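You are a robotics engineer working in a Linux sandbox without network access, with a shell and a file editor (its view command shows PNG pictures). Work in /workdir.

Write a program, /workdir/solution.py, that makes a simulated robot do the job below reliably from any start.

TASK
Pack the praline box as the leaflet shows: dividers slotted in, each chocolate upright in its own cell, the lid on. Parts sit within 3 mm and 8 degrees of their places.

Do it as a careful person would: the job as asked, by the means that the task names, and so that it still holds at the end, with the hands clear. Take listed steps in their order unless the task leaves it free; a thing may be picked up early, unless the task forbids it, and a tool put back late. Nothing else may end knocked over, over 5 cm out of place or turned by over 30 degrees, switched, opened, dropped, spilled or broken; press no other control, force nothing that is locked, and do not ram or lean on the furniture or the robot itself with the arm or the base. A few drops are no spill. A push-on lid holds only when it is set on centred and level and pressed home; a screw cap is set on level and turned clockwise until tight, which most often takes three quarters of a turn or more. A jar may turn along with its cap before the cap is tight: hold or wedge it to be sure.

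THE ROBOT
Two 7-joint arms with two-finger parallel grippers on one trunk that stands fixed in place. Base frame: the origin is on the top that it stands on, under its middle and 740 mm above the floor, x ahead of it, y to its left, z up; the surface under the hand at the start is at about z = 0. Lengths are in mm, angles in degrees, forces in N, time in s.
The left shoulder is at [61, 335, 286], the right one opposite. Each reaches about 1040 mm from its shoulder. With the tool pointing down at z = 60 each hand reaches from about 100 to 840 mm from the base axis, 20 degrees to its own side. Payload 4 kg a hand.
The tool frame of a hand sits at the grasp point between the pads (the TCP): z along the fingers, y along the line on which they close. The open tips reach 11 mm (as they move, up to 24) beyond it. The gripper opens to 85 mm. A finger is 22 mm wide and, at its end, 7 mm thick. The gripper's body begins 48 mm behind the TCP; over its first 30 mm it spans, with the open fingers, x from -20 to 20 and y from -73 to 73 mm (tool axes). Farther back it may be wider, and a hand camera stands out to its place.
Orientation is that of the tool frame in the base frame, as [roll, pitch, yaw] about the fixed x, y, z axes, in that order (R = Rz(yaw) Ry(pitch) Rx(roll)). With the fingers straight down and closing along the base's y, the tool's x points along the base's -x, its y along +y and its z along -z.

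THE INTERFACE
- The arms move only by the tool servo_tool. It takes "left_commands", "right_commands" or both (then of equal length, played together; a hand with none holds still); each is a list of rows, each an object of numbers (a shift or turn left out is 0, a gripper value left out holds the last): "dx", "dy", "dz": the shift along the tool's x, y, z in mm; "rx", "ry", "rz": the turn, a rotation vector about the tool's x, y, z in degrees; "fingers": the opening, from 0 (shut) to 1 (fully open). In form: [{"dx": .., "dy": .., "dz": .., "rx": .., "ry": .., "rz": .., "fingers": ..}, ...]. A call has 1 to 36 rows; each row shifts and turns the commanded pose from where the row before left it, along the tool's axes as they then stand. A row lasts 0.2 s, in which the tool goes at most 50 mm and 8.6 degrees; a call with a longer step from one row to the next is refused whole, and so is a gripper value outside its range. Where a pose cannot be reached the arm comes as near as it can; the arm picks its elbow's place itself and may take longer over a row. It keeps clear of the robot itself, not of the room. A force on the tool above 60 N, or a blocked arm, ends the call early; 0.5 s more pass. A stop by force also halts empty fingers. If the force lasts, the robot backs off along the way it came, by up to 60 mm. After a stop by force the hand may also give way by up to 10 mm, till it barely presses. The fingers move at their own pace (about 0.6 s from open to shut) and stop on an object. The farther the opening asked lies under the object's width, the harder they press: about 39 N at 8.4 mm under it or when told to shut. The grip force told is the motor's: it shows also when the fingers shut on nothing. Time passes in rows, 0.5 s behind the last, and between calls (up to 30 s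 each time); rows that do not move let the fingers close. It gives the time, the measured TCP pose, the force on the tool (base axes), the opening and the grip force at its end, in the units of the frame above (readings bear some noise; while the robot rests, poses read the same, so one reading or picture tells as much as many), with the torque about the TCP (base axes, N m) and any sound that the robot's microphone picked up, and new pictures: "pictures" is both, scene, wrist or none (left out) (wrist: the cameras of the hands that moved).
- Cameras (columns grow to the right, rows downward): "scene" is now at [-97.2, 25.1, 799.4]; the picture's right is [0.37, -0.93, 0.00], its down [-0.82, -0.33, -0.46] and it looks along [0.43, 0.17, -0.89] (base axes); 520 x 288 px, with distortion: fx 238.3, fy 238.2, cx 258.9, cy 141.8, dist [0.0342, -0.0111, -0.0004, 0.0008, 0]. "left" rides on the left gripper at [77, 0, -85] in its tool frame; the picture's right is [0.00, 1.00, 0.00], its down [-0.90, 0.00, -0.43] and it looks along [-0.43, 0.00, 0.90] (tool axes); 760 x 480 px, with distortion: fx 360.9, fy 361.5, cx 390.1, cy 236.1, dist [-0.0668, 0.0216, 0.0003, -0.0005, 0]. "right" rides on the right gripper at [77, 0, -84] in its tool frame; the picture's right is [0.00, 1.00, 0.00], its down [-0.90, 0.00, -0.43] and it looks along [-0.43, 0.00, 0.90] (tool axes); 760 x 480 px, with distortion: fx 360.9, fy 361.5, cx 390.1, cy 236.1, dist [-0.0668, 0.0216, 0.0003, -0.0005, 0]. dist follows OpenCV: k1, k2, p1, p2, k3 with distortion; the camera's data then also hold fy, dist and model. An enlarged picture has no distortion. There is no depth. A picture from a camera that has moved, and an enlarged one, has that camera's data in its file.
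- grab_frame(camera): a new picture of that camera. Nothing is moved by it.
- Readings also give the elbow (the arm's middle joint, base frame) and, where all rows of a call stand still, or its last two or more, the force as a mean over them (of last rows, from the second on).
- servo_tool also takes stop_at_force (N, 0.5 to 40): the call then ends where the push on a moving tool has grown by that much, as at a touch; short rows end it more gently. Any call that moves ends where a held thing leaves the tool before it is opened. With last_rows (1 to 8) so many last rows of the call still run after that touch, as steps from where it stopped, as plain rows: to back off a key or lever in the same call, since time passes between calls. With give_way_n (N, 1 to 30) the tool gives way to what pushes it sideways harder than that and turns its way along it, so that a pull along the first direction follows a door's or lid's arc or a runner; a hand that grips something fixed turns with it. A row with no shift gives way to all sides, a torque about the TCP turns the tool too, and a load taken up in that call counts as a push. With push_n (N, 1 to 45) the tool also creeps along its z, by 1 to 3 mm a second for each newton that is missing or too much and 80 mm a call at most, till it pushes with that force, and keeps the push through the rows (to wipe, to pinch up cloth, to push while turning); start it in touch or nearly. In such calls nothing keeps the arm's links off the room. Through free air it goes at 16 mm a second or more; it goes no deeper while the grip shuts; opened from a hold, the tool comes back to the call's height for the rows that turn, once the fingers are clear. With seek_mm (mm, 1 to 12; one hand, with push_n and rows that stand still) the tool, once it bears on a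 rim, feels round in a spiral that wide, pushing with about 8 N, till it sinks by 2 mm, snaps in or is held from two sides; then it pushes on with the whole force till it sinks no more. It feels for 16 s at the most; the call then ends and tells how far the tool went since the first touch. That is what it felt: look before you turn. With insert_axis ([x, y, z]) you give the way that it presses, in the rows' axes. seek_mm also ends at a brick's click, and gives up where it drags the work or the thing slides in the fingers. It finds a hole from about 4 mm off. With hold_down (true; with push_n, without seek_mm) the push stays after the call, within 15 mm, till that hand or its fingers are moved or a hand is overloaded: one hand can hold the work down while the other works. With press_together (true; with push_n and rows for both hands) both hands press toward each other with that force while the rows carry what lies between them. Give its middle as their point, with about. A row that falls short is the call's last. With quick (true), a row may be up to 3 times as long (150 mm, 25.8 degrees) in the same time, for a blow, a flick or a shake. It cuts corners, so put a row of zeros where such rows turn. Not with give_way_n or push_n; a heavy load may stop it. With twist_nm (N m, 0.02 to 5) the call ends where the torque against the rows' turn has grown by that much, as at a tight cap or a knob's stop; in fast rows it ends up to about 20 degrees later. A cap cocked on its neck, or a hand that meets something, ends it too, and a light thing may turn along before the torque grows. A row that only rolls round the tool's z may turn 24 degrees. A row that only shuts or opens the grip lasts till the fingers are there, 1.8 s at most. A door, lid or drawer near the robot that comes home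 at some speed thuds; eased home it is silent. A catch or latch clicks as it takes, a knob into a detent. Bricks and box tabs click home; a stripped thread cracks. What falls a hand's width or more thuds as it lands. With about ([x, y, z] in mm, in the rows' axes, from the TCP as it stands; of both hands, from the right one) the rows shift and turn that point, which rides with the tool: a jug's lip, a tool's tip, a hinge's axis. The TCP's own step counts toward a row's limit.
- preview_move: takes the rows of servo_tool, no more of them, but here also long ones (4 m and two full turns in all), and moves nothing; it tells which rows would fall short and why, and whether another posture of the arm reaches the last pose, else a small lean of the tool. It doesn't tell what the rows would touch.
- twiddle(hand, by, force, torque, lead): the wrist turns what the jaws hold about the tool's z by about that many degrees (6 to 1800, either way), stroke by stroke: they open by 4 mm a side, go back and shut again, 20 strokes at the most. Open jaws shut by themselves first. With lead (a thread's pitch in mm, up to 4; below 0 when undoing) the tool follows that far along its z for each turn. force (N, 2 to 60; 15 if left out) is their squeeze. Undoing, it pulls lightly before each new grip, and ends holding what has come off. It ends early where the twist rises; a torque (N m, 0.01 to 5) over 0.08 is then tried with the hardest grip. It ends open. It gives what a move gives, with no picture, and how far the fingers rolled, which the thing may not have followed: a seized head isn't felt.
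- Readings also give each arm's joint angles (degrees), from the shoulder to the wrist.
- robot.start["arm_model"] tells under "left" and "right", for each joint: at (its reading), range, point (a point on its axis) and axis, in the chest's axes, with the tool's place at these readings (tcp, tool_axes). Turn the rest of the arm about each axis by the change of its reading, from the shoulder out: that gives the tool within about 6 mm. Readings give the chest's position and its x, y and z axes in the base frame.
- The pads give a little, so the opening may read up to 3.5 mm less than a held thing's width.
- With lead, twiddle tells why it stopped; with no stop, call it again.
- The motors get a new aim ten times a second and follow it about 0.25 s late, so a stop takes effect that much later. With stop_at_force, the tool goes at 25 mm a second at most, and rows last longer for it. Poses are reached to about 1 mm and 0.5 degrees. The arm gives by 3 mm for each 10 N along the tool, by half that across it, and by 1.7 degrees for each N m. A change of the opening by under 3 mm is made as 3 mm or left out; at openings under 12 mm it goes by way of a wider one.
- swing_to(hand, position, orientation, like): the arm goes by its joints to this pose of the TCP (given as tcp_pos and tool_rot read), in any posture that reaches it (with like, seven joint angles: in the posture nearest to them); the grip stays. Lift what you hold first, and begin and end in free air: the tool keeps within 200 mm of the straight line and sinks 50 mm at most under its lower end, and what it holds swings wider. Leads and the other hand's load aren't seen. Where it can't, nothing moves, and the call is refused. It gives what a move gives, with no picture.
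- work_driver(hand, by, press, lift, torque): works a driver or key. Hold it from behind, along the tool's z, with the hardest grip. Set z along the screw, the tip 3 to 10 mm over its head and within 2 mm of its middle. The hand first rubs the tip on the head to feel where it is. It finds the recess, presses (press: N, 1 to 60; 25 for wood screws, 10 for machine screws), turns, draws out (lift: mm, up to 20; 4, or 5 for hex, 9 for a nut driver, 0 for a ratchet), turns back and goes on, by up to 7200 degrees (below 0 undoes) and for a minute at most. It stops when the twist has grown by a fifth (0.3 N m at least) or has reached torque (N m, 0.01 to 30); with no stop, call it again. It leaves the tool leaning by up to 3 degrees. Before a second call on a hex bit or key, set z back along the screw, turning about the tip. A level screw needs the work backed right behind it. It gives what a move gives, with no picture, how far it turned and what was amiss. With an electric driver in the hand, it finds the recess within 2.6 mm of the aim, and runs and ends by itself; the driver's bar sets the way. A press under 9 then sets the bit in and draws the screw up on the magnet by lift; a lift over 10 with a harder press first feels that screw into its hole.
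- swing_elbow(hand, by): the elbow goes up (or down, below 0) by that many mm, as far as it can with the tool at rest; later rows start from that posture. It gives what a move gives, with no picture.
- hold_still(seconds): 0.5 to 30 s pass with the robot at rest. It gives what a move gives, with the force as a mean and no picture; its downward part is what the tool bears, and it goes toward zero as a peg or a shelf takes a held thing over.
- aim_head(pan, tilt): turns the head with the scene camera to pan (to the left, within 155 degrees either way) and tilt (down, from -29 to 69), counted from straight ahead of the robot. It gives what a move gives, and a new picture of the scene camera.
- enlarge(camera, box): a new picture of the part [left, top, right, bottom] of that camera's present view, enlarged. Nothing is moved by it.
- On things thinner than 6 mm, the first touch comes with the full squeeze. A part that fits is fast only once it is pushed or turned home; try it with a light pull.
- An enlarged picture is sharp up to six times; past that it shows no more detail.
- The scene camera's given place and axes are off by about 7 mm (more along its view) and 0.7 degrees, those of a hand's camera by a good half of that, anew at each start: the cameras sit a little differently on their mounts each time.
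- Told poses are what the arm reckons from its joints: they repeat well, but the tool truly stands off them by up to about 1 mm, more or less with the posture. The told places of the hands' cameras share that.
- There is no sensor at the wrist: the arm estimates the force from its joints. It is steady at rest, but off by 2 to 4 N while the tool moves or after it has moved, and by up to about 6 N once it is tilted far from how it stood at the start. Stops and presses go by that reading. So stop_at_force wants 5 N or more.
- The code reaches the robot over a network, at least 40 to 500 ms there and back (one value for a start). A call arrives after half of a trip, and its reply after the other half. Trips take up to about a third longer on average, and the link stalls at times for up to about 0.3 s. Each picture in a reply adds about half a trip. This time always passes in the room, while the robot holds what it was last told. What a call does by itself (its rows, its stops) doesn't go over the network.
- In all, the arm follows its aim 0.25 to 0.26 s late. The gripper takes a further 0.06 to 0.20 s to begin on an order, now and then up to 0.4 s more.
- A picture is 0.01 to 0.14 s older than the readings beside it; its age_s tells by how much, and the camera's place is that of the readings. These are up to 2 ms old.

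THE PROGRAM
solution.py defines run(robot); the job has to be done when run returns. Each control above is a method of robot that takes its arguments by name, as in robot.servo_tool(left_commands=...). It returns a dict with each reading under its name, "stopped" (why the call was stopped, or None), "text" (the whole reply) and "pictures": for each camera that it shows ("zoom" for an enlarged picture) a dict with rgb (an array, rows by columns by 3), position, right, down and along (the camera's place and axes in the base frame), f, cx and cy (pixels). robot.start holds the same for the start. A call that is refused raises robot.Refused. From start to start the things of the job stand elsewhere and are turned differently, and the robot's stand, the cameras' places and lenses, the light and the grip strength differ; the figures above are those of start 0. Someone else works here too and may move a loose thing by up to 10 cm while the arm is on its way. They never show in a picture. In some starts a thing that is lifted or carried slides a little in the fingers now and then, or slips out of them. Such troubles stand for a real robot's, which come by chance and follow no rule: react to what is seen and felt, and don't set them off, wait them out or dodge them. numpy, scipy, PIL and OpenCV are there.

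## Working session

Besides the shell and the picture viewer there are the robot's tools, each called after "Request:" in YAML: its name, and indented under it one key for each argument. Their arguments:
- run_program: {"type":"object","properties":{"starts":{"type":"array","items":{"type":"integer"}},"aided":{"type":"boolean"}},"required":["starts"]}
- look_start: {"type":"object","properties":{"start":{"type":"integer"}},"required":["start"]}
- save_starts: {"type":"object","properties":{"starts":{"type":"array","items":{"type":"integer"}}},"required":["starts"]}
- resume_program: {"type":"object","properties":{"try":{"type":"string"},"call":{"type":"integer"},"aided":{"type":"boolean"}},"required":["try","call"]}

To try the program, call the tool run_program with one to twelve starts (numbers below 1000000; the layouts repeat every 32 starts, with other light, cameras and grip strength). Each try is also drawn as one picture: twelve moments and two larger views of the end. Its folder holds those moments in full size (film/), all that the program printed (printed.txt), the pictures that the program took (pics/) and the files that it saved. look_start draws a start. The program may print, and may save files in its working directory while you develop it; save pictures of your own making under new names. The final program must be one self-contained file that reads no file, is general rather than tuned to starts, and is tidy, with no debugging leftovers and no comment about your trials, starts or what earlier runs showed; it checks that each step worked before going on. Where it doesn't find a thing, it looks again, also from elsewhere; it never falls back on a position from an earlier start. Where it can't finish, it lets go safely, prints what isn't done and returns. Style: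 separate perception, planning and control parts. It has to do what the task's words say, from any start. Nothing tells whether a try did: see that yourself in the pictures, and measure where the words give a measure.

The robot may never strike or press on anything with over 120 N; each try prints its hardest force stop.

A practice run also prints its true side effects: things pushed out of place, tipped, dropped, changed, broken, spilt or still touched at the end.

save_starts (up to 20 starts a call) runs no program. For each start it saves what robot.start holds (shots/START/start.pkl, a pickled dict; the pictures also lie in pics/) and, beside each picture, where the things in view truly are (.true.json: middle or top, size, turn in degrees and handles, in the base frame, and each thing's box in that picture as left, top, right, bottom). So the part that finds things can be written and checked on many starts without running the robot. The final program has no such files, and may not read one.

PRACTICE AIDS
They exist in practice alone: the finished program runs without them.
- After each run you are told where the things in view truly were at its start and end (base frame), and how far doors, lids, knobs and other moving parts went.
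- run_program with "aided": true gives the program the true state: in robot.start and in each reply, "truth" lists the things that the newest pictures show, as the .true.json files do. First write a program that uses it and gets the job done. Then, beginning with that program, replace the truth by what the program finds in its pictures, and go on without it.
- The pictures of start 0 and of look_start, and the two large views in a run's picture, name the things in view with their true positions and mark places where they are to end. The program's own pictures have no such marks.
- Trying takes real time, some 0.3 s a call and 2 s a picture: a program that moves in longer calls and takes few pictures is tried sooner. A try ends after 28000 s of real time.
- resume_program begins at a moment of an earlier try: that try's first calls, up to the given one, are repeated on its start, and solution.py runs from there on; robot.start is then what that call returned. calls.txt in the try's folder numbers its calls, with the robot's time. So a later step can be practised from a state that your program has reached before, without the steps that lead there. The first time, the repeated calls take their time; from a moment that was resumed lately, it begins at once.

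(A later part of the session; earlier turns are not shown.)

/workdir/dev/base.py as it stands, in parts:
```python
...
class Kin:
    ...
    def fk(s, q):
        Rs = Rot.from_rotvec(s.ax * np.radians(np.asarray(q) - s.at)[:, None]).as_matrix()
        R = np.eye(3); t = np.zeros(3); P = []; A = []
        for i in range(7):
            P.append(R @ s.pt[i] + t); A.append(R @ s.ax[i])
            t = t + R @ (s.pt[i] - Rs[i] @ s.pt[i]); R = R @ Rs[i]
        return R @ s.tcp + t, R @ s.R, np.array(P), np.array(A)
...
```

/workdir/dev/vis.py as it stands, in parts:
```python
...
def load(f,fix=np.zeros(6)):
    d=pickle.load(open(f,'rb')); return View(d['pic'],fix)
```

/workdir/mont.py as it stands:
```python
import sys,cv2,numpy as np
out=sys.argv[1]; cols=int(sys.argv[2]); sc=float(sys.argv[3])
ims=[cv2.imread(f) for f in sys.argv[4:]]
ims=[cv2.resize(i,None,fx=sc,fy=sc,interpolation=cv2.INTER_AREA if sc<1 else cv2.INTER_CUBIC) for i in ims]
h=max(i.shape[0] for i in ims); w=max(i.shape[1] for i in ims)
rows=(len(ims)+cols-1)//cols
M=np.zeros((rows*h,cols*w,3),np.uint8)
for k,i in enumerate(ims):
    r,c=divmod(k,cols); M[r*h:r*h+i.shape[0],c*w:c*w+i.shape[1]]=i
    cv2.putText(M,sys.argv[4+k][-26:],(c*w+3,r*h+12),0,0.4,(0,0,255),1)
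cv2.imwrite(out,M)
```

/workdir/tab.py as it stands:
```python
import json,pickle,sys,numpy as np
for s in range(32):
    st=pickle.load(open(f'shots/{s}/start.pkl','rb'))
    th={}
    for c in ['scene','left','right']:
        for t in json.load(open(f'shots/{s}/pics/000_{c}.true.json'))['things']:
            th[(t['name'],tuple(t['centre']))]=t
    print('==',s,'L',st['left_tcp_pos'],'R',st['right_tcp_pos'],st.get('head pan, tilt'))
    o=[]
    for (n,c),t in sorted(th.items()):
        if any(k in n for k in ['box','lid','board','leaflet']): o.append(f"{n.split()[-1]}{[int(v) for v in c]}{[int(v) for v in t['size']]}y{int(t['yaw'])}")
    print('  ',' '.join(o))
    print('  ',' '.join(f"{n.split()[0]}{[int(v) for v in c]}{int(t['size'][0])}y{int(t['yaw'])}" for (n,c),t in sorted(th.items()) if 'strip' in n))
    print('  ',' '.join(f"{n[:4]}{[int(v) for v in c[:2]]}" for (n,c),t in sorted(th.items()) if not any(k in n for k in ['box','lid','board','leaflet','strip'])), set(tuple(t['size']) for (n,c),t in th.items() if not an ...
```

```bash
cd /workdir; cat dev/vis.py; cat dev/t2.py; python3 tab.py | head -50
```

```text
import numpy as np, cv2, pickle
from scipy.spatial.transform import Rotation as Rot
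from scipy.optimize import least_squares
from scipy.ndimage import gaussian_filter1d
class View:
    def __init__(s, pic, fix=np.zeros(6)):
        s.rgb = pic['rgb'].astype(np.float32); s.f=np.array([pic['f'],pic.get('fy',pic['f'])]); s.c=np.array([pic['cx'],pic['cy']])
        s.dist=np.array(pic.get('dist',np.zeros(5)),float)
        s.p0=np.array(pic['position'],float); s.R0=Rot.from_matrix(np.array([pic['right'],pic['down'],pic['along']]).T).as_matrix(); s.set(fix)
    def set(s,fix):
        s.p=s.p0+s.R0@fix[:3]; s.R=s.R0@Rot.from_rotvec(fix[3:],degrees=True).as_matrix()
    def project(s,P):
        d=(np.asarray(P,float)-s.p)@s.R; x=d[...,0]/d[...,2]; y=d[...,1]/d[...,2]
        k1,k2,p1,p2,k3=s.dist; r=x*x+y*y; g=1+r*(k1+r*(k2+r*k3))
        return np.stack([x*g+2*p1*x*y+p2*(r+2*x*x),y*g+p1*(r+2*y*y)+2*p2*x*y],-1)*s.f+s.c
    def rays(s,uv):
        K=np.array([[s.f[0],0,s.c[0]],[0,s.f[1],s.c[1]],[0,0,1]])
        n=cv2.undistortPoints(np.asarray(uv,float).reshape(-1,1,2),K,s.dist).reshape(-1,2)
        d=np.c_[n,np.ones(len(n))]@s.R.T; return d/np.linalg.norm(d,axis=1)[:,None]
    def at(s,uv,z):
        d=s.rays(uv); return s.p+d*((z-s.p[2])/d[:,2])[:,None]
    def sample(s,uv):
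        uv=uv.astype(np.float32); return cv2.remap(s.rgb,uv[...,0],uv[...,1],cv2.INTER_LINEAR)
def load(f,fix=np.zeros(6)):
    d=pickle.load(open(f,'rb')); return View(d['pic'],fix)
exec(open('dev/vis.py').read())
V=[load(f'runs/007_start4/b{i}.pkl') for i in range(8)]
def boxedges(dim):
    hx,hy,w,z=dim; E=[]
    for ax,sg in [(0,1),(0,-1),(1,1),(1,-1)]:
        n=np.zeros(3); n[ax]=sg; t=np.zeros(3); t[1-ax]=1; h=(hx,hy)[ax]; L=(hx,hy)[1-ax]-8
        E.append((n,t,h,L))
    return E
def pts(v,pose,dim,outer=None):
    R=Rot.from_euler('z',pose[2],degrees=True).as_matrix(); c=np.array([pose[0],pose[1],0]); P=[];T=[];N=[];O=[]
    for k,(n,t,h,L) in enumerate(boxedges(dim)):
        o=((v.p-c)@(R@n)<h-1) if outer is None else outer[k]; O.append(o)
        for u in np.linspace(-1,1,30)*np.array([64,70])[1-k//2]:
            P.append(c+R@(n*(h if o else h-dim[2])+t*u)+[0,0,dim[3]]); T.append(R@t); N.append(R@n*(1 if o else -1))
    return np.array(P),np.array(T),np.array(N),O
def meas(v,P,T,N,W):
    a=v.project(P); t=v.project(P+T)-a; t/=np.linalg.norm(t,axis=1)[:,None]; n=np.c_[-t[:,1],t[:,0]]
    n*=np.sign(((v.project(P+N)-a)*n).sum(1))[:,None]
    s=np.arange(-W-3,W+3.01,.5)
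    pr=np.mean([v.sample(a[:,None]+n[:,None]*s[None,:,None]+t[:,None]*k) for k in (-2,-1,0,1,2)],0)
    g=gaussian_filter1d(pr[...,0],1.5,axis=1,order=1)
    teal=(pr[...,1]-pr[...,0])/(pr[...,1]+pr[...,0]+10)
    sc=g*(np.roll(teal,5,1)>0.08)*(np.roll(teal,-5,1)<0.03); sc[:,:6]=0; sc[:,-6:]=0
    i=sc.argmax(1); r=np.arange(len(i)); ok=sc[r,i]>4; i=np.clip(i,1,len(s)-2)
    d=s[i]+.25*(g[r,i-1]-g[r,i+1])/(g[r,i-1]-2*g[r,i]+g[r,i+1]-1e-9)
    return a+n*d[:,None],n,ok&(abs(d)<W)
x=np.r_[np.zeros(6),325,35,0,72.5,78.5,2.5,50,0,0,0]
for W in [14,6,3,3]:
    M=[]
    for v in V:
        v.set(x[:6]); P,T,N,O=pts(v,x[6:9],x[9:13]); M.append((O,*meas(v,P,T,N,W)))
    f0=[v.f.copy() for v in V];c0=[v.c.copy() for v in V]
    def res(x,sep=False):
        o=[]
        for v,(O,m,n,ok),f,c in zip(V,M,f0,c0):
            v.set(x[:6]); v.f=f*(1+x[13]/100); v.c=c+x[14:16]; o.append(((v.project(pts(v,x[6:9],x[9:13],O)[0])-m)*n).sum(1)[ok]); v.f=f; v.c=c
        return o if sep else np.concatenate(o+[x[13:]*(1000 if W>3 or FIX else .01)])
    FIX=True
    x=least_squares(res,x,loss='soft_l1',f_scale=.3).x
    print(x.round(2),[(len(r),r.std().round(2)) for r in res(x,True)])
FIX=False
y=least_squares(res,x,loss='soft_l1',f_scale=.3).x
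print('free intr',y.round(2),[(len(r),r.std().round(2)) for r in res(y,True)])
for v,(O,m,n,ok) in zip(V,M):
    v.set(x[:6])
    r=least_squares(lambda p:((v.project(pts(v,p[:3],np.r_[x[9:12],p[3]],O)[0])-m)*n).sum(1)[ok],np.r_[x[6:9],x[12]],loss='soft_l1',f_scale=.3)
    print(r.x.round(2),r.fun.std().round(3))
np.save('dev/fix4l.npy',x)
== 0 L [406.3, 477.6, 274.3] R [374.3, 40.1, 329.0] [21.7, 62.4]
   board[318, 535, 10][270, 300, 20]y-93 box[325, 185, 34][157, 145, 32]y-90 leaflet[584, 141, 133][420, 193, 265]y-87 lid[387, 532, 38][164, 152, 36]y-93
   long[218, 540, 22]150y-93 short[251, 539, 22]138y-93 short[284, 537, 22]138y-93
   cher[149, -53] cher[219, -45] foil[317, -194] haze[298, -35] haze[308, -115] pist[168, -212] pist[237, -203] whit[159, -132] whit[228, -124] {(29.0, 29.0, 23.0)}
== 1 L [169.4, 662.8, 347.5] R [371.4, 63.2, 237.4] [22.1, 62.8]
   box[275, 235, 34][157, 145, 32]y-90 leaflet[550, 238, 133][420, 193, 265]y-91 lid[300, 555, 38][164, 152, 36]y-110
   long[110, 625, 22]150y-110 long[141, 613, 22]150y-110 short[172, 602, 22]138y-110 short[203, 591, 22]138y-110
   cher[148, -30] cher[217, -15] foil[330, -153] haze[295, 3] haze[312, -75] pist[184, -186] pist[252, -171] whit[166, -108] whit[234, -93] {(29.0, 29.0, 23.0)}
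== 2 L [452.8, -81.1, 327.2] R [499.3, -547.6, 284.1] [-32.5, 55.7]
   box[325, -215, 34][157, 145, 32]y-90 leaflet[619, -178, 133][420, 193, 265]y-92 lid[338, 92, 38][164, 152, 36]y-89
   long[136, 88, 22]150y-89 long[169, 89, 22]150y-89 short[202, 89, 22]138y-89 short[235, 90, 22]138y-89
   cher[249, -463] cher[318, -471] foil[380, -638] haze[389, -559] haze[398, -479] pack[325, -215] pral[329, -552] whit[240, -542] whit[309, -550] {(29.0, 29.0, 23.0), (240.0, 220.0, 26.0), (270.0, 300.0, 12.0)}
== 3 L [207.7, 781.5, 269.4] R [376.3, 9.4, 339.6] [25.7, 63.9]
   board[217, 581, 10][270, 300, 20]y-109 leaflet[529, 225, 133][420, 193, 265]y-86 lid[283, 559, 38][164, 152, 36]y-109
   long[91, 624, 22]150y-109 long[123, 613, 22]150y-109 short[154, 603, 22]138y-109 short[185, 592, 22]138y-109
   cher[130, -35] cher[200, -31] foil[289, -186] haze[280, -26] haze[285, -106] pist[140, -195] pist[210, -191] whit[135, -115] whit[205, -111] {(29.0, 29.0, 23.0)}
== 4 L [537.8, 78.6, 304.3] R [410.1, -356.9, 340.1] [-4.2, 65.9]
   box[325, 35, 34][157, 145, 32]y-90 leaflet[622, 18, 133][420, 193, 265]y-91 lid[359, 348, 38][164, 152, 36]y-82
   long[159, 318, 22]150y-82 long[192, 323, 22]150y-82 short[225, 328, 22]138y-82 short[257, 333, 22]138y-82
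   cher[198, -256] cher[261, -226] foil[402, -336] haze[333, -191] haze[368, -264] pist[267, -400] pist[330, -370] whit[232, -328] whit[296, -298] {(29.0, 29.0, 23.0)}
== 5 L [452.2, -83.7, 290.0] R [208.5, -781.8, 277.6] [-19.8, 66.4]
   box[325, -215, 34][157, 145, 32]y-90 lid[333, 80, 38][164, 152, 36]y-99
   long[133, 113, 22]150y-99 long[166, 108, 22]150y-99 short[198, 102, 22]138y-99 short[231, 97, 22]138y-99
   cher[163, -491] cher[233, -485] foil[326, -638] haze[313, -479] haze[319, -559] pack[325, -215] pist[176, -651] pist[246, -645] whit[170, -571] whit[239, -565] {(29.0, 29.0, 23.0), (240.0, 220.0, 26.0)}
== 6 L [543.5, -2.6, 300.1] R [171.4, -662.5, 354.3] [-25.1, 65.3]
   leaflet[615, -209, 133][420, 193, 265]y-91 lid[329, 94, 38][164, 152, 36]y-94
   long[128, 108, 22]150y-94 long[161, 105, 22]150y-94 short[193, 103, 22]138y-94 short[226, 101, 22]138y-94
   cher[252, -448] cher[316, -477] foil[323, -656] haze[356, -583] haze[389, -510] pist[186, -594] pist[250, -623] pral[301, -558] whit[219, -521] whit[283, -550] {(29.0, 29.0, 23.0), (270.0, 300.0, 12.0)}
== 7 L [541.0, 51.3, 283.9] R [463.5, -470.3, 295.9] [-13.2, 66.9]
   box[325, -15, 34][157, 145, 32]y-90 leaflet[611, -95, 133][420, 193, 265]y-93 lid[370, 337, 38][164, 152, 36]y-85
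   long[169, 319, 22]150y-85 long[202, 322, 22]150y-85 short[235, 325, 22]138y-85 short[267, 328, 22]138y-85
   cher[230, -283] cher[300, -279] foil[389, -434] haze[380, -274] haze[385, -354] pist[239, -443] pist[309, -438] whit[235, -363] whit[305, -359] {(29.0, 29.0, 23.0)}
== 8 L [459.8, -13.2, 366.7] R [410.3, -473.9, 331.3] [10.2, 62.0]
   leaflet[623, -25, 133][420, 193, 265]y-89 lid[381, 288, 38][164, 152, 36]y-88
   long[179, 282, 22]150y-88 long[212, 283, 22]150y-88 short[245, 284, 22]138y-88 short[278, 285, 22]138y-88
   cher[257, -253] cher[327, -259] foil[393, -425] haze[400, -346] haze[406, -266] pist[244, -413] pist[313, -419] pral[340, -341] whit[250, -333] whit[320, -339] {(29.0, 29.0, 23.0), (270.0, 300.0, 12.0)}
== 9 L [457.4, -49.0, 366.7] R [170.7, -662.5, 366.6] [-33.4, 64.7]
   leaflet[622, -214, 133][420, 193, 265]y-88 lid[406, 83, 38][164, 152, 36]y-84
   long[206, 61, 22]150y-84 long[238, 65, 22]150y-84 short[271, 68, 22]138y-84 short[304, 72, 22]138y-84
   cher[170, -484] cher[239, -475] foil[339, -624] haze[319, -465] haze[329, -544] pist[191, -643] pist[260, -634] pral[270, -552] whit[180, -564] whit[250, -555] {(29.0, 29.0, 23.0), (270.0, 300.0, 12.0)}
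== 10 L [459.6, 15.3, 366.4] R [417.0, -440.6, 297.5] [6.6, 59.5]
   leaflet[603, -101, 133][420, 193, 265]y-92 lid[361, 285, 38][164, 152, 36]y-102
   long[163, 325, 22]150y-102 long[196, 319, 22]150y-102 short[228, 312, 22]138y-102 short[260, 306, 22]138y-102
   cher[210, -295] cher[279, -285] foil[382, -432] haze[358, -273] haze[370, -352] pist[233, -454] pist[303, -443] pral[311, -361] whit[222, -375] whit[291, -364] {(29.0, 29.0, 23.0), (270.0, 300.0, 12.0)}
== 11 L [455.1, -66.4, 367.1] R [380.0, -498.9, 361.3] [-11.1, 59.0]
   box[325, -215, 34][157, 145, 32]y-90 leaflet[573, -208, 133][420, 193, 265]y-89 lid[324, 76, 38][164, 152, 36]y-102
   long[127, 118, 22]150y-102 long[159, 111, 22]150y-102 short[191, 104, 22]138y-102 short[223, 98, 22]138y-102
   cher[215, -471] cher[285, -477] foil[353, -642] haze[359, -562] haze[365, -483] pack[325, -215] pist[273, -636] pral[299, -558] whit[279, -556] {(29.0, 29.0, 23.0), (240.0, 220.0, 26.0), (270.0, 300.0, 12.0)}
== 12 L [453.0, 486.8, 286.4] R [375.8, -10.7, 309.6] [40.1, 65.9]
   board[291, 523, 10][270, 300, 20]y-93 box[325, 185, 34][157, 145, 32]y-90 leaflet[618, 122, 133][420, 193, 265]y-92 lid[360, 519, 38][164, 152, 36]y-93
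```

```bash
cd /workdir; python3 mont.py v/a.png 2 1 runs/007_start4/b0.png runs/007_start4/b3.png runs/008_start18/over.png runs/011_start18/side1z.png; ls runs/004_start4 runs/007_start4 runs/008_start18 runs/010_start4 runs/011_start18 | tr '\n' ' '; cat dev/e8.py
```

```text
runs/004_start4: box110.pkl box110.png box110b.pkl box110b.png box110z.pkl box110z.png box200.pkl box200.png calls.txt film film.png leaf.pkl leaf.png leafz0.pkl leafz0.png lid.pkl lid.png lid2.pkl lid2.png lidz.pkl lidz.png pics printed.txt sc.pkl sc.png scz.pkl scz.png solution.py strips.pkl strips.png strips2.pkl strips2.png tray.pkl tray.png tray2.pkl tray2.png tray3.pkl tray3.png  runs/007_start4: b0.pkl b0.png b1.pkl b1.png b2.pkl b2.png b3.pkl b3.png b4.pkl b4.png b5.pkl b5.png b6.pkl b6.png b7.pkl b7.png c0.pkl c0.png c0z.pkl c0z.png calls.txt film film.png pics printed.txt s0.pkl s0.png s0z.pkl s0z.png s1.pkl s1.png s1z.pkl s1z.png s2.pkl s2.png s3.pkl s3.png s3z.pkl s3z.png solution.py z0.pkl z0.png z1.pkl z1.png z2.pkl z2.png  runs/008_start18: calls.txt closed.pkl closed.png film film.png grip.pkl grip.png in0.pkl in0.png in1.pkl in1.png lift.pkl lift.png over.pkl over.png over2.pkl over2.png over2z.pkl over2z.png pics pre.pkl pre.png pre2.pkl pre2.png printed.txt solution.py  runs/010_start4: calls.txt choc.pkl choc.png choc2.pkl choc2.png film film.png lid0.pkl lid0.png lid1.pkl lid1.png pics printed.txt solution.py  runs/011_start18: calls.txt film film.png hcherry.pkl hcherry.png hfoil.pkl hfoil.png hhaz.pkl hhaz.png hpist.pkl hpist.png pics printed.txt side0.pkl side0.png side1.pkl side1.png side1z.pkl side1z.png solution.py def run(robot):
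    x = X(robot); h='right'
    swing(x,'left', [300, 450, 300], Rz(20)@DOWN)
    swing(x,h, [360, -200, 250], Rz(60)@DOWN)
    for name,p in [('cherry',(327,-193)),('haz',(405,-213)),('foil',(366,-368)),('pist',(288,-348))]:
        R=Rz(70)@DOWN if name in('cherry','haz') else Rz(70)@Ry(0)@DOWN
        if name=='pist': p=(288,-348); R=Rz(20)@Ry(10)@DOWN
        off=-R[:,2]*23
        x.go(h,np.array([*p,70])+off,R,fingers=36/85)
        for z in (23,20,17,14,11):
            x.go(h,np.array([*p,z])+off,R,step=20,fingers=33/85)
            x.last=robot.servo_tool(right_commands=[dict(fingers=21/85)]); print('W',name,z,x.last['right_tcp_pos'],x.last['right_grip_width'],x.last['right_grasp_force'])
            if z==11: break
            x.last=robot.servo_tool(right_commands=[dict(fingers=33/85)])
        x.go(h,np.array([*p,70])+off,R,step=20)
        x.snap(h,'h'+name)
        if name=='cherry':
            x.go(h,[330,-50,200],Rz(90)@DOWN)
            swing(x,'left',[330,150,230],Rz(-90)@Ry(-60)@DOWN)
            x.go(h,[330,-50,200],Rz(0)@DOWN)
            x.snap('left','side0')
            x.go(h,[330,-50,200],Rz(90)@DOWN)
            x.snap('left','side1')
            x.snap('left','side1z',[290,200,490,326])
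            swing(x,'left', [300, 450, 300], Rz(20)@DOWN)
            x.go(h,np.array([*p,70])+off,R)
        x.go(h,np.array([*p,11])+off,R,step=20)
        x.last=robot.servo_tool(right_commands=[dict(fingers=36/85)])
        x.go(h,np.array([*p,70])+off,R,step=20)
```

View /workdir/v/a.png

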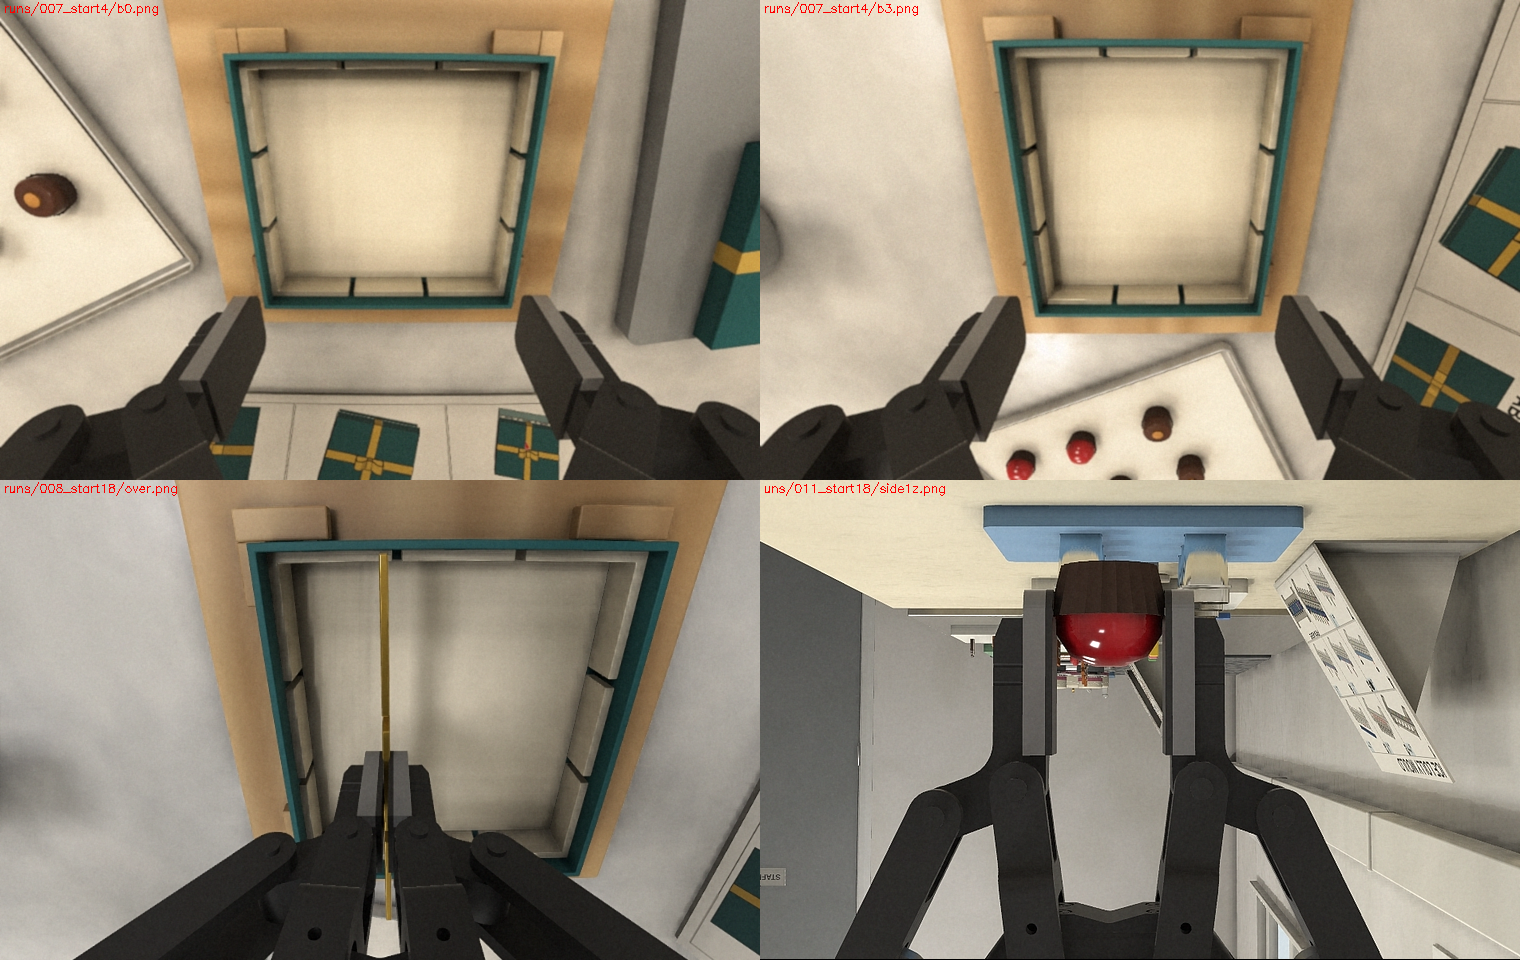

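```bash
cd /workdir; cat > dev/t4.py <<'E'
exec(open('dev/base.py').read())
np.set_printoptions(suppress=True,precision=2)
for st in (0,7):
  s=pickle.load(open(f'shots/{st}/start.pkl','rb'))
  print(s['chest position'],s['chest axes'])
  for h in ('left','right'):
    k=Kin(s,h); t,R,P,A=k.fk(np.zeros(7))
    print(h,t,R.tolist() and R.round(2).tolist()); print(np.c_[P,A])
E
python3 dev/t4.py; python3 mont.py v/a.png 4 0.75 $(for i in 0 2 5 9 13 16 19 22 25 27 29 31; do echo shots/$i/pics/000_scene.png; done)
```

```text
[0.0, -0.2, 285.8] [[1.0, -0.0002, 0.0], [0.0002, 1.0, 0.0], [0.0, 0.0, 1.0]]
left [  60.19  328.41 1330.41] [[-1.0, -0.0, 0.0], [0.0, -1.0, 0.0], [0.0, 0.0, 1.0]]
[[  60.07  329.79  157.5     0.      0.     -1.  ]
 [  60.09  335.18  285.8     0.      1.      0.  ]
 [  60.04  341.52  496.17    0.     -0.      1.  ]
 [  60.12  335.17  706.62    0.      1.     -0.  ]
 [  60.19  328.73  915.      0.      0.      1.  ]
 [  60.15  328.61 1020.91    0.      1.     -0.  ]
 [  60.19  328.44 1188.41    0.      0.      1.  ]]
right [  59.82 -328.85 1330.39] [[-1.0, -0.0, 0.0], [0.0, -1.0, -0.0], [0.0, -0.0, 1.0]]
[[  59.93 -330.21  157.5     0.      0.      1.  ]
 [  59.89 -335.6   285.8     0.      1.      0.  ]
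 [  59.93 -341.98  496.28   -0.     -0.     -1.  ]
 [  59.95 -335.57  706.57    0.      1.      0.  ]
 [  59.92 -329.23  914.98   -0.     -0.     -1.  ]
 [  59.91 -329.01 1020.89    0.      1.      0.  ]
 [  59.86 -328.87 1188.39   -0.      0.     -1.  ]]
[-0.1, 0.1, 285.8] [[1.0, -0.0002, 0.0], [0.0002, 1.0, 0.0], [0.0, 0.0, 1.0]]
left [  60.08  328.74 1330.45] [[-1.0, -0.0, 0.0], [0.0, -1.0, -0.0], [0.0, -0.0, 1.0]]
[[  59.97  330.09  157.5     0.      0.     -1.  ]
 [  59.97  335.43  285.8     0.      1.      0.  ]
 [  59.93  341.83  496.22    0.     -0.      1.  ]
 [  59.96  335.46  706.65    0.      1.      0.  ]
 [  60.    329.08  915.05   -0.      0.      1.  ]
 [  59.99  328.9  1020.95    0.      1.      0.  ]
 [  60.01  328.73 1188.45    0.     -0.      1.  ]]
right [  59.65 -328.64 1330.45] [[-1.0, -0.0, -0.0], [0.0, -1.0, 0.0], [-0.0, 0.0, 1.0]]
[[  59.83 -329.91  157.5     0.      0.      1.  ]
 [  59.83 -335.26  285.8     0.      1.      0.  ]
 [  59.83 -341.67  496.27    0.      0.     -1.  ]
 [  59.75 -335.34  706.58    0.      1.      0.  ]
 [  59.74 -328.87  915.07    0.     -0.     -1.  ]
 [  59.73 -328.74 1020.95    0.      1.     -0.  ]
 [  59.66 -328.62 1188.35    0.     -0.     -1.  ]]
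```

View /workdir/v/a.png

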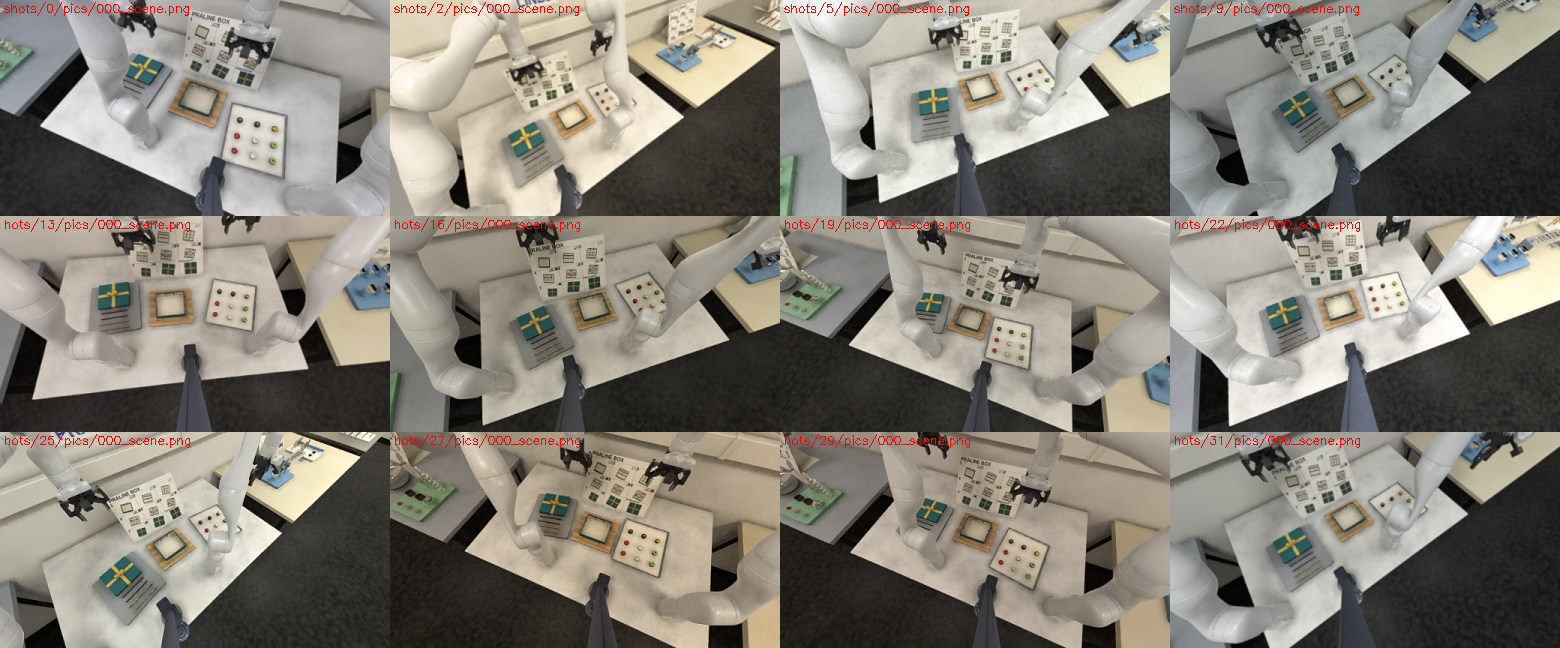

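```bash
mkdir -p /workdir/src; cd /workdir; cat > src/a_head.py <<'E'
import numpy as np
import cv2
from scipy.ndimage import gaussian_filter1d
from scipy.optimize import least_squares
from scipy.spatial.transform import Rotation

UP = np.array([0.0, 0.0, 1.0])
TIP = 23.0            # fingertips beyond the TCP at small openings
FULL_OPENING = 85.0


def wrap(angle, period=360.0):
    return (angle + period / 2) % period - period / 2


def about_z(angle):
    c, s = np.cos(np.radians(angle)), np.sin(np.radians(angle))
    return np.array([[c, -s, 0.0], [s, c, 0.0], [0.0, 0.0, 1.0]])


def about_y(angle):
    c, s = np.cos(np.radians(angle)), np.sin(np.radians(angle))
    return np.array([[c, 0.0, s], [0.0, 1.0, 0.0], [-s, 0.0, c]])


def turn(vector):
    return Rotation.from_rotvec(vector, degrees=True).as_matrix()


def turn_vector(matrix):
    return Rotation.from_matrix(matrix).as_rotvec(degrees=True)


def bearing(vector):
    return float(np.degrees(np.arctan2(vector[1], vector[0])))


class Frame:
    """A place and three axes."""

    def __init__(self, origin, axes=np.eye(3)):
        self.origin = np.array(origin, float)
        self.axes = np.array(axes, float)

    @staticmethod
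    def flat(x, y, z, yaw):
        return Frame([x, y, z], about_z(yaw))

    def __matmul__(self, other):
        return Frame(self.out(other.origin), self.axes @ other.axes)

    def inverse(self):
        return Frame(-self.origin @ self.axes, self.axes.T)

    def out(self, points):
        """Points given in this frame, in the frame around it."""
        return np.asarray(points, float) @ self.axes.T + self.origin

    def into(self, points):
        return (np.asarray(points, float) - self.origin) @ self.axes

    def shifted(self, shift):
        return Frame(self.origin + shift, self.axes)

    def raised(self, height):
        return self.shifted(height * UP)

    def nudged(self, change):
        """Shifted along and turned about its own axes by six numbers."""
        return self @ Frame(change[:3], turn(change[3:]))

    def toward(self, other, share):
        rotation = turn_vector(self.axes.T @ other.axes)
        return Frame(self.origin + share * (other.origin - self.origin), self.axes @ turn(share * rotation))

    def gap(self, other):
        """Distance and angle to another frame."""
        return (np.linalg.norm(other.origin - self.origin),
                np.linalg.norm(turn_vector(self.axes.T @ other.axes)))

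    @property
    def yaw(self):
        return bearing(self.axes[:, 0])

    @property
    def lean(self):
        return float(np.degrees(np.arcsin(self.axes[2, 0])))

    @property
    def tips(self):
        return self.out([0.0, 0.0, TIP])


def tool_pose(tips, yaw, lean=0.0):
    """The tool with its fingertips at a point, its camera's side toward yaw and raised by lean."""
    axes = about_z(yaw) @ about_y(-lean) @ np.diag([1.0, -1.0, -1.0])
    return Frame(np.asarray(tips, float) - TIP * axes[:, 2], axes)


E
cat > src/c_arm.py <<'E'
UPPER_ARM, FOREARM, WRIST_TO_TCP = 420.8, 314.3, 309.5
COLUMN_RADIUS = 52.0
HAND_SPHERES = np.array([
    [0, 45, -62, 28], [0, -45, -62, 28], [0, 0, -100, 48], [-35, 0, -95, 28],
    [72, 20, -100, 26], [72, -20, -100, 26], [0, 0, -165, 48], [0, 0, -235, 48], [0, 0, -310, 50]], float)


def distance_to_segment(points, start, end):
    along = end - start
    share = np.clip((points - start) @ along / (along @ along), 0, 1)
    return np.linalg.norm(points - start - share[:, None] * along, axis=1)


class ArmModel:
    """One arm with its elbow straight up: joint angles, reach and clearance for a tool pose."""

    def __init__(self, start, side):
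        chest = Frame(start["chest position"], np.array(start["chest axes"]).T)
        feet = {name: chest.out(arm["point"][0]) * [1, 1, 0] for name, arm in start["arm_model"].items()
                if name in ("left", "right")}
        self.sign = 1.0 if side == "left" else -1.0
        self.shoulder = feet[side] + chest.origin[2] * UP
        self.columns = [(foot, foot + 330 * UP, COLUMN_RADIUS) for foot in feet.values()]
        self.columns.append((np.array([-35.0, 0, 0]), np.array([-35.0, 0, 800]), 35.0))
        self.keep_out = None

    def wrist(self, pose):
        """Azimuth and radius of the wrist about the shoulder, and its height over it."""
        offset = pose.out([0, 0, -WRIST_TO_TCP]) - self.shoulder
        return bearing(offset), np.hypot(offset[0], offset[1]), offset[2]

    def joints(self, pose):
        azimuth, radius, height = self.wrist(pose)
        cosine = (radius ** 2 + height ** 2 - UPPER_ARM ** 2 - FOREARM ** 2) / (2 * UPPER_ARM * FOREARM)
        bend = np.arccos(np.clip(cosine, -1, 1))
        lift = np.arctan2(radius, height) - np.arctan2(FOREARM * np.sin(bend), UPPER_ARM + FOREARM * np.cos(bend))
        bend, lift = np.degrees([bend, lift])
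        hand = (about_z(azimuth) @ about_y(lift + bend)).T @ pose.axes @ about_z(180)
        return np.array([-self.sign * azimuth, lift, 0.0, bend, self.sign * bearing(hand[:, 2]),
                         np.degrees(np.arccos(np.clip(hand[2, 2], -1, 1))),
                         self.sign * bearing([-hand[2, 0], hand[2, 1]])])

    def clearance(self, pose, joints):
        """Least gap between the hand and the robot's columns, its own upper arm and the keep-out."""
        centres, radii = pose.out(HAND_SPHERES[:, :3]), HAND_SPHERES[:, 3]
        elbow = self.shoulder + about_z(-self.sign * joints[0]) @ about_y(joints[1]) @ (UPPER_ARM * UP)
        gaps = [distance_to_segment(centres, start, end) - radii - radius
                for start, end, radius in self.columns + [(self.shoulder, elbow, COLUMN_RADIUS)]]
        if self.keep_out is not None:
            gaps.append(self.keep_out(centres) - radii)
        return min(np.min(gap) for gap in gaps)

    def strain(self, pose):
        """0 for an easy pose, growing toward the limits; 1 or more counts as out of reach."""
        joints = self.joints(pose)
        nearness = [(abs(joints[0]) - 120) / 40, (joints[3] - 132) / 11.5, (42 - joints[3]) / 24,
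                    (abs(joints[4]) - 60) / 50, (24 - joints[5]) / 19, (joints[5] - 100) / 13,
                    (abs(joints[6]) - 148) / 20, (20 - self.clearance(pose, joints)) / 20]
        return max(0.0, *nearness) ** 2

    def arc(self, start, goal, bulge):
        """Poses round the shoulder from start to goal that keep the last joint off its stop."""
        def polar(pose):
            azimuth, radius, _ = self.wrist(pose)
            joints = self.joints(pose)
            roll = -self.sign * (joints[6] + joints[4] * np.cos(np.radians(joints[5])))
            return np.array([azimuth, radius, pose.tips[2], roll + wrap(pose.yaw - azimuth - roll), pose.lean])

        first, last = polar(start), polar(goal)
        change = np.abs(last - first)
        count = int(max(change[0] / 3, (change[1] + 2 * bulge) / 25, change[2] / 25, change[3] / 4, change[4] / 4)) + 1
        poses = []
        for share in np.arange(1, count) / count:
            azimuth, radius, height, yaw, lean = first + share * (last - first)
            radius += bulge * np.sin(np.pi * share)
            pose = tool_pose([0, 0, height], azimuth + yaw, lean)
            shift = self.shoulder + about_z(azimuth)[:, 0] * radius - pose.out([0, 0, -WRIST_TO_TCP])
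            poses.append(pose.shifted(shift * [1, 1, 0]))
        return poses + [goal]

    def route(self, start, goal, cruise):
        """Up to the cruising height of the fingertips, across on the easiest arc, and down to the goal."""
        best = None
        for extra in (0, 120, 260):
            ends = [pose.raised(max(0.0, cruise + extra - pose.tips[2])) for pose in (start, goal)]
            allowed = max(0.7, *(self.strain(pose) + 0.02 for pose in ends))
            for bulge in (0, 50, -50, 110, -110):
                poses = self.arc(*ends, bulge)
                worst = max(self.strain(pose) for pose in poses)
                if best is None or worst < best[0]:
                    best = (worst, [ends[0]] + poses + [goal])
                if worst <= min(allowed, 1.0):
                    return best[1]
        return best[1]


E
cat > dev/t5.py <<'E'
exec(open('dev/base.py').read())
exec(open('src/a_head.py').read());exec(open('src/c_arm.py').read())
np.set_printoptions(suppress=True,precision=1)
s=pickle.load(open(f'shots/0/start.pkl','rb'))
print(s['arm_model'].keys(), {k:v for k,v in s['pictures']['left'].items() if k!='rgb'})
rng=np.random.default_rng(0)
for h in ('left','right'):
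    k=Kin(s,h); m=ArmModel(s,h)
    for i in range(4):
        P=tool_pose([rng.uniform(250,400),rng.uniform(-100,100),rng.uniform(30,300)],rng.uniform(-180,180),rng.uniform(-20,20))
        q=m.joints(P); t,R,_,_=k.fk(q); print(q,P.gap(Frame(t,R)),round(m.strain(P),2))
    a=tool_pose([300,m.sign*600,80],170*m.sign,10); b=tool_pose([325,0,80],-170*m.sign,10)
    print(np.array([m.joints(p) for p in m.route(a,b,80)][::8]))
E
python3 dev/t5.py
```

```text
dict_keys(['left', 'right']) {'position': array([329.4, 477.3, 360.1]), 'right': array([0., 1., 0.]), 'down': array([ 0.9, -0. ,  0.4]), 'along': array([ 0.4,  0. , -0.9]), 'f': 360.9, 'cx': 390.1, 'cy': 236.1, 'fy': 361.5, 'dist': array([-0.1,  0. ,  0. , -0. ,  0. ]), 'model': 'radial', 'age_s': 0.049}
[ 45.9  43.9   0.   91.3 -12.3  53.2 136.3] (np.float64(1.4659505319453072), np.float64(0.011760007194121016)) 0.0
[ 55.4  17.6   0.   99.4  19.3  58.7 -80.6] (np.float64(1.4781587772584766), np.float64(0.009541550547440084)) 0.0
[ 48.9  35.2   0.   62.   -8.   87.2 119.7] (np.float64(1.50133286791263), np.float64(0.011187989830678516)) 0.0
[ 51.   13.7   0.  112.7   1.3  56.5  20.3] (np.float64(1.505571273714714), np.float64(0.010936149326109723)) 0.0
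[[ -41.2   28.6    0.   113.5   11.1   44.8 -137.1]
 [ -30.5   29.3    0.   112.1   15.3   40.9 -108.8]
 [ -19.7   29.9    0.   110.7   15.5   36.2  -77.6]
 [  -9.    30.6    0.   109.3   10.4   32.2  -41.9]
 [   1.8   31.3    0.   107.9    0.6   30.8   -2.3]
 [  12.5   32.     0.   106.4   -9.1   33.2   37.2]
 [  23.3   32.7    0.   105.   -14.3   38.4   72.6]
 [  34.1   33.4    0.   103.5  -14.3   44.6  103.8]
 [  44.8   34.1    0.   102.1  -10.7   50.1  132.5]]
[ 52.7   3.5   0.  117.9  -0.   54.1   0.3] (np.float64(1.3333548772248123), np.float64(0.016281347510072673)) 0.0
[59.5 21.1  0.  78.6 -0.8 74.3  7.4] (np.float64(1.2880773385070607), np.float64(0.01684127635660099)) 0.0
[ 46.   31.9   0.  109.   -0.9  38.2  34.5] (np.float64(1.3322583183181511), np.float64(0.01714633247337979)) 0.0
[58.8 13.5  0.  93.9  5.9 72.  95.7] (np.float64(1.3275177041440487), np.float64(0.016829765434372083)) 0.0
[[ -41.2   28.6    0.   113.5   11.1   44.8 -137.2]
 [ -30.4   29.3    0.   112.1   15.3   40.9 -108.8]
 [ -19.7   29.9    0.   110.7   15.5   36.2  -77.6]
 [  -8.9   30.6    0.   109.3   10.4   32.2  -42. ]
 [   1.8   31.3    0.   107.8    0.6   30.8   -2.3]
 [  12.6   32.     0.   106.4   -9.1   33.2   37.2]
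 [  23.3   32.7    0.   104.9  -14.2   38.4   72.5]
 [  34.1   33.4    0.   103.5  -14.3   44.6  103.7]
 [  44.8   34.2    0.   102.   -10.7   50.2  132.4]]
```

```bash
cd /workdir; python3 - <<'E'
s=open('src/c_arm.py').read()
old=s[s.index("        change = np.abs(last - first)"):s.index("        poses = []\n")]
new='''        change = last - first
        length = np.linalg.norm([np.radians(change[0]) * (max(first[1], last[1]) + abs(bulge)),
                                 abs(change[1]) + np.pi * abs(bulge), change[2]])
        count = int(max(length / 42, np.hypot(change[0] + change[3], change[4]) / 7.5, abs(change[3]) / 9)) + 1
'''
s=s.replace(old,new).replace("first + share * (last - first)","first + share * change")
s=s.replace('''for name, arm in start["arm_model"].items()
                if name in ("left", "right")}''','''for name, arm in start["arm_model"].items()}''')
open('src/c_arm.py','w').write(s)
E
cat > src/e_hand.py <<'E'
class Link:
    """The robot and its latest readings."""

    def __init__(self, robot):
        self.robot = robot
        self.readings = robot.start

    def call(self, name, **arguments):
        reply = getattr(self.robot, name)(**arguments)
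        self.readings = {**self.readings, **reply}
        return reply


class Hand:
    """Moves one arm and keeps track of the pose that it was last told."""

    def __init__(self, link, side, start):
        self.link, self.side = link, side
        self.model = ArmModel(start, side)
        self.aim = self.pose
        self.mount = np.zeros(6)
        self.gains = None

    def read(self, name):
        return np.array(self.link.readings[f"{self.side}_{name}"], float)

    @property
    def pose(self):
        return Frame(self.read("tcp_pos"), Rotation.from_euler("xyz", self.read("tool_rot"), degrees=True).as_matrix())

    @property
    def width(self):
        return float(self.read("grip_width"))

    def rows_through(self, poses, step=48.0, angle=8.3):
        rows, here = [], self.aim
        for goal in poses:
            distance, rotation = here.gap(goal)
            if distance < 0.01 and rotation < 0.01 and len(poses) > 1:
                continue
            start, count = here, int(max(distance / step, rotation / angle) - 1e-6) + 1
            for index in range(count):
                there = start.toward(goal, (index + 1) / count)
                change = [*here.into(there.origin), *turn_vector(here.axes.T @ there.axes)]
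                rows.append((dict(zip(("dx", "dy", "dz", "rx", "ry", "rz"), map(float, change))), there))
                here = there
        return rows

    def follow(self, poses, step=48.0, opening=None, **options):
        """Go through the poses; false if the hand was stopped or fell short."""
        rows = self.rows_through(poses, step)
        for first in range(0, len(rows), 36):
            batch = rows[first:first + 36]
            commands = [row for row, _ in batch]
            if opening is not None:
                commands[0]["fingers"] = opening / FULL_OPENING
            reply = self.link.call("servo_tool", **{f"{self.side}_commands": commands}, **options)
            distance, rotation = batch[-1][1].gap(self.pose)
            if reply["stopped"] or distance > 2.5 or rotation > 2.0:
                self.aim = self.pose
                return False
            self.aim = batch[-1][1].toward(self.pose, 0.2)
        return True

    def move(self, goal, **options):
        return self.follow([goal], **options)

    def fingers(self, opening):
        self.link.call("servo_tool", **{f"{self.side}_commands": [{"fingers": opening / FULL_OPENING}]})

    def swing(self, goal):
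        """Go by the joints into the elbow-up posture at this pose."""
        try:
            self.link.call("swing_to", hand=self.side, position=goal.origin.tolist(),
                           orientation=Rotation.from_matrix(goal.axes).as_euler("xyz", degrees=True).tolist(),
                           like=self.model.joints(goal).tolist())
        except self.link.robot.Refused:
            return False
        self.aim = self.pose
        return self.aim.gap(goal)[0] < 10

    def raise_elbow(self):
        if abs(self.read("joint angles")[2]) > 20:
            self.link.call("swing_elbow", hand=self.side, by=400)
            self.aim = self.pose

    def travel(self, goal, cruise=80.0, opening=None):
        arrived = self.follow(self.model.route(self.aim, goal, cruise), opening=opening)
        return arrived


E
cat > dev/x9.py <<'E'
import pickle
np.set_printoptions(suppress=True,precision=2,linewidth=200)
def show(h,tag=''):
    r=h.link.readings
    print(tag,'t',r['time'],'tips',h.pose.tips,'yaw %.2f lean %.2f'%(h.pose.yaw,h.pose.lean),'w',h.width,'F',h.read('ft_force'),'J',h.read('joint angles').round(0),r['stopped'])
def truth(link,*keys):
    o=link.call('grab_frame',camera='scene')
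    print([(t['name'],t['centre'],t['yaw'],t['tilt']) for t in o['truth'] if any(k in t['name'] for k in keys)])
def run(robot):
    link=Link(robot); L=Hand(link,'left',robot.start); R=Hand(link,'right',robot.start)
    for h in (R,L):
        h.move(h.aim.raised(400-h.aim.origin[2])); show(h)
    for h in (R,L):
        print(h.swing(tool_pose([200,h.model.sign*680,350],h.model.sign*70))); show(h)
    h=R; c=np.array([325,35,0])
    print(h.travel(tool_pose(c+[0,44,70],0),opening=28)); show(h)
    try:
        link.call('swing_elbow',hand=h.side,by=400); show(h,'elbow'); print(link.readings['text'][:150]); h.aim=h.pose
    except robot.Refused as e: print(e)
    for (x,y,yaw) in [(0,44,0),(0,46,0),(0,47,0),(0,48,0),(0,49,0),(0,51,0),(0,53,0),(0,48,45),(0,51,45),(0,53,45),(0,55,45),(0,57,90),(0,60,90),(0,62,90)]:
        h.travel(tool_pose(c+[x,y,56],yaw),cruise=56)
        ok=h.move(tool_pose(c+[x,y,26],yaw),step=1.5,stop_at_force=5); show(h,str((x,y,yaw)))
        h.move(h.aim.raised(60-h.aim.tips[2]))
    truth(link,'box','jig')
    try:
        link.call('swing_elbow',hand=h.side,by=400); show(h,'elbow'); print(link.readings['text'][:150]); h.aim=h.pose
    except robot.Refused as e: print(e)
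E
cat src/a_head.py src/c_arm.py src/e_hand.py dev/x9.py > solution.py; python3 -c "import solution"
```

```text
(no output)
```

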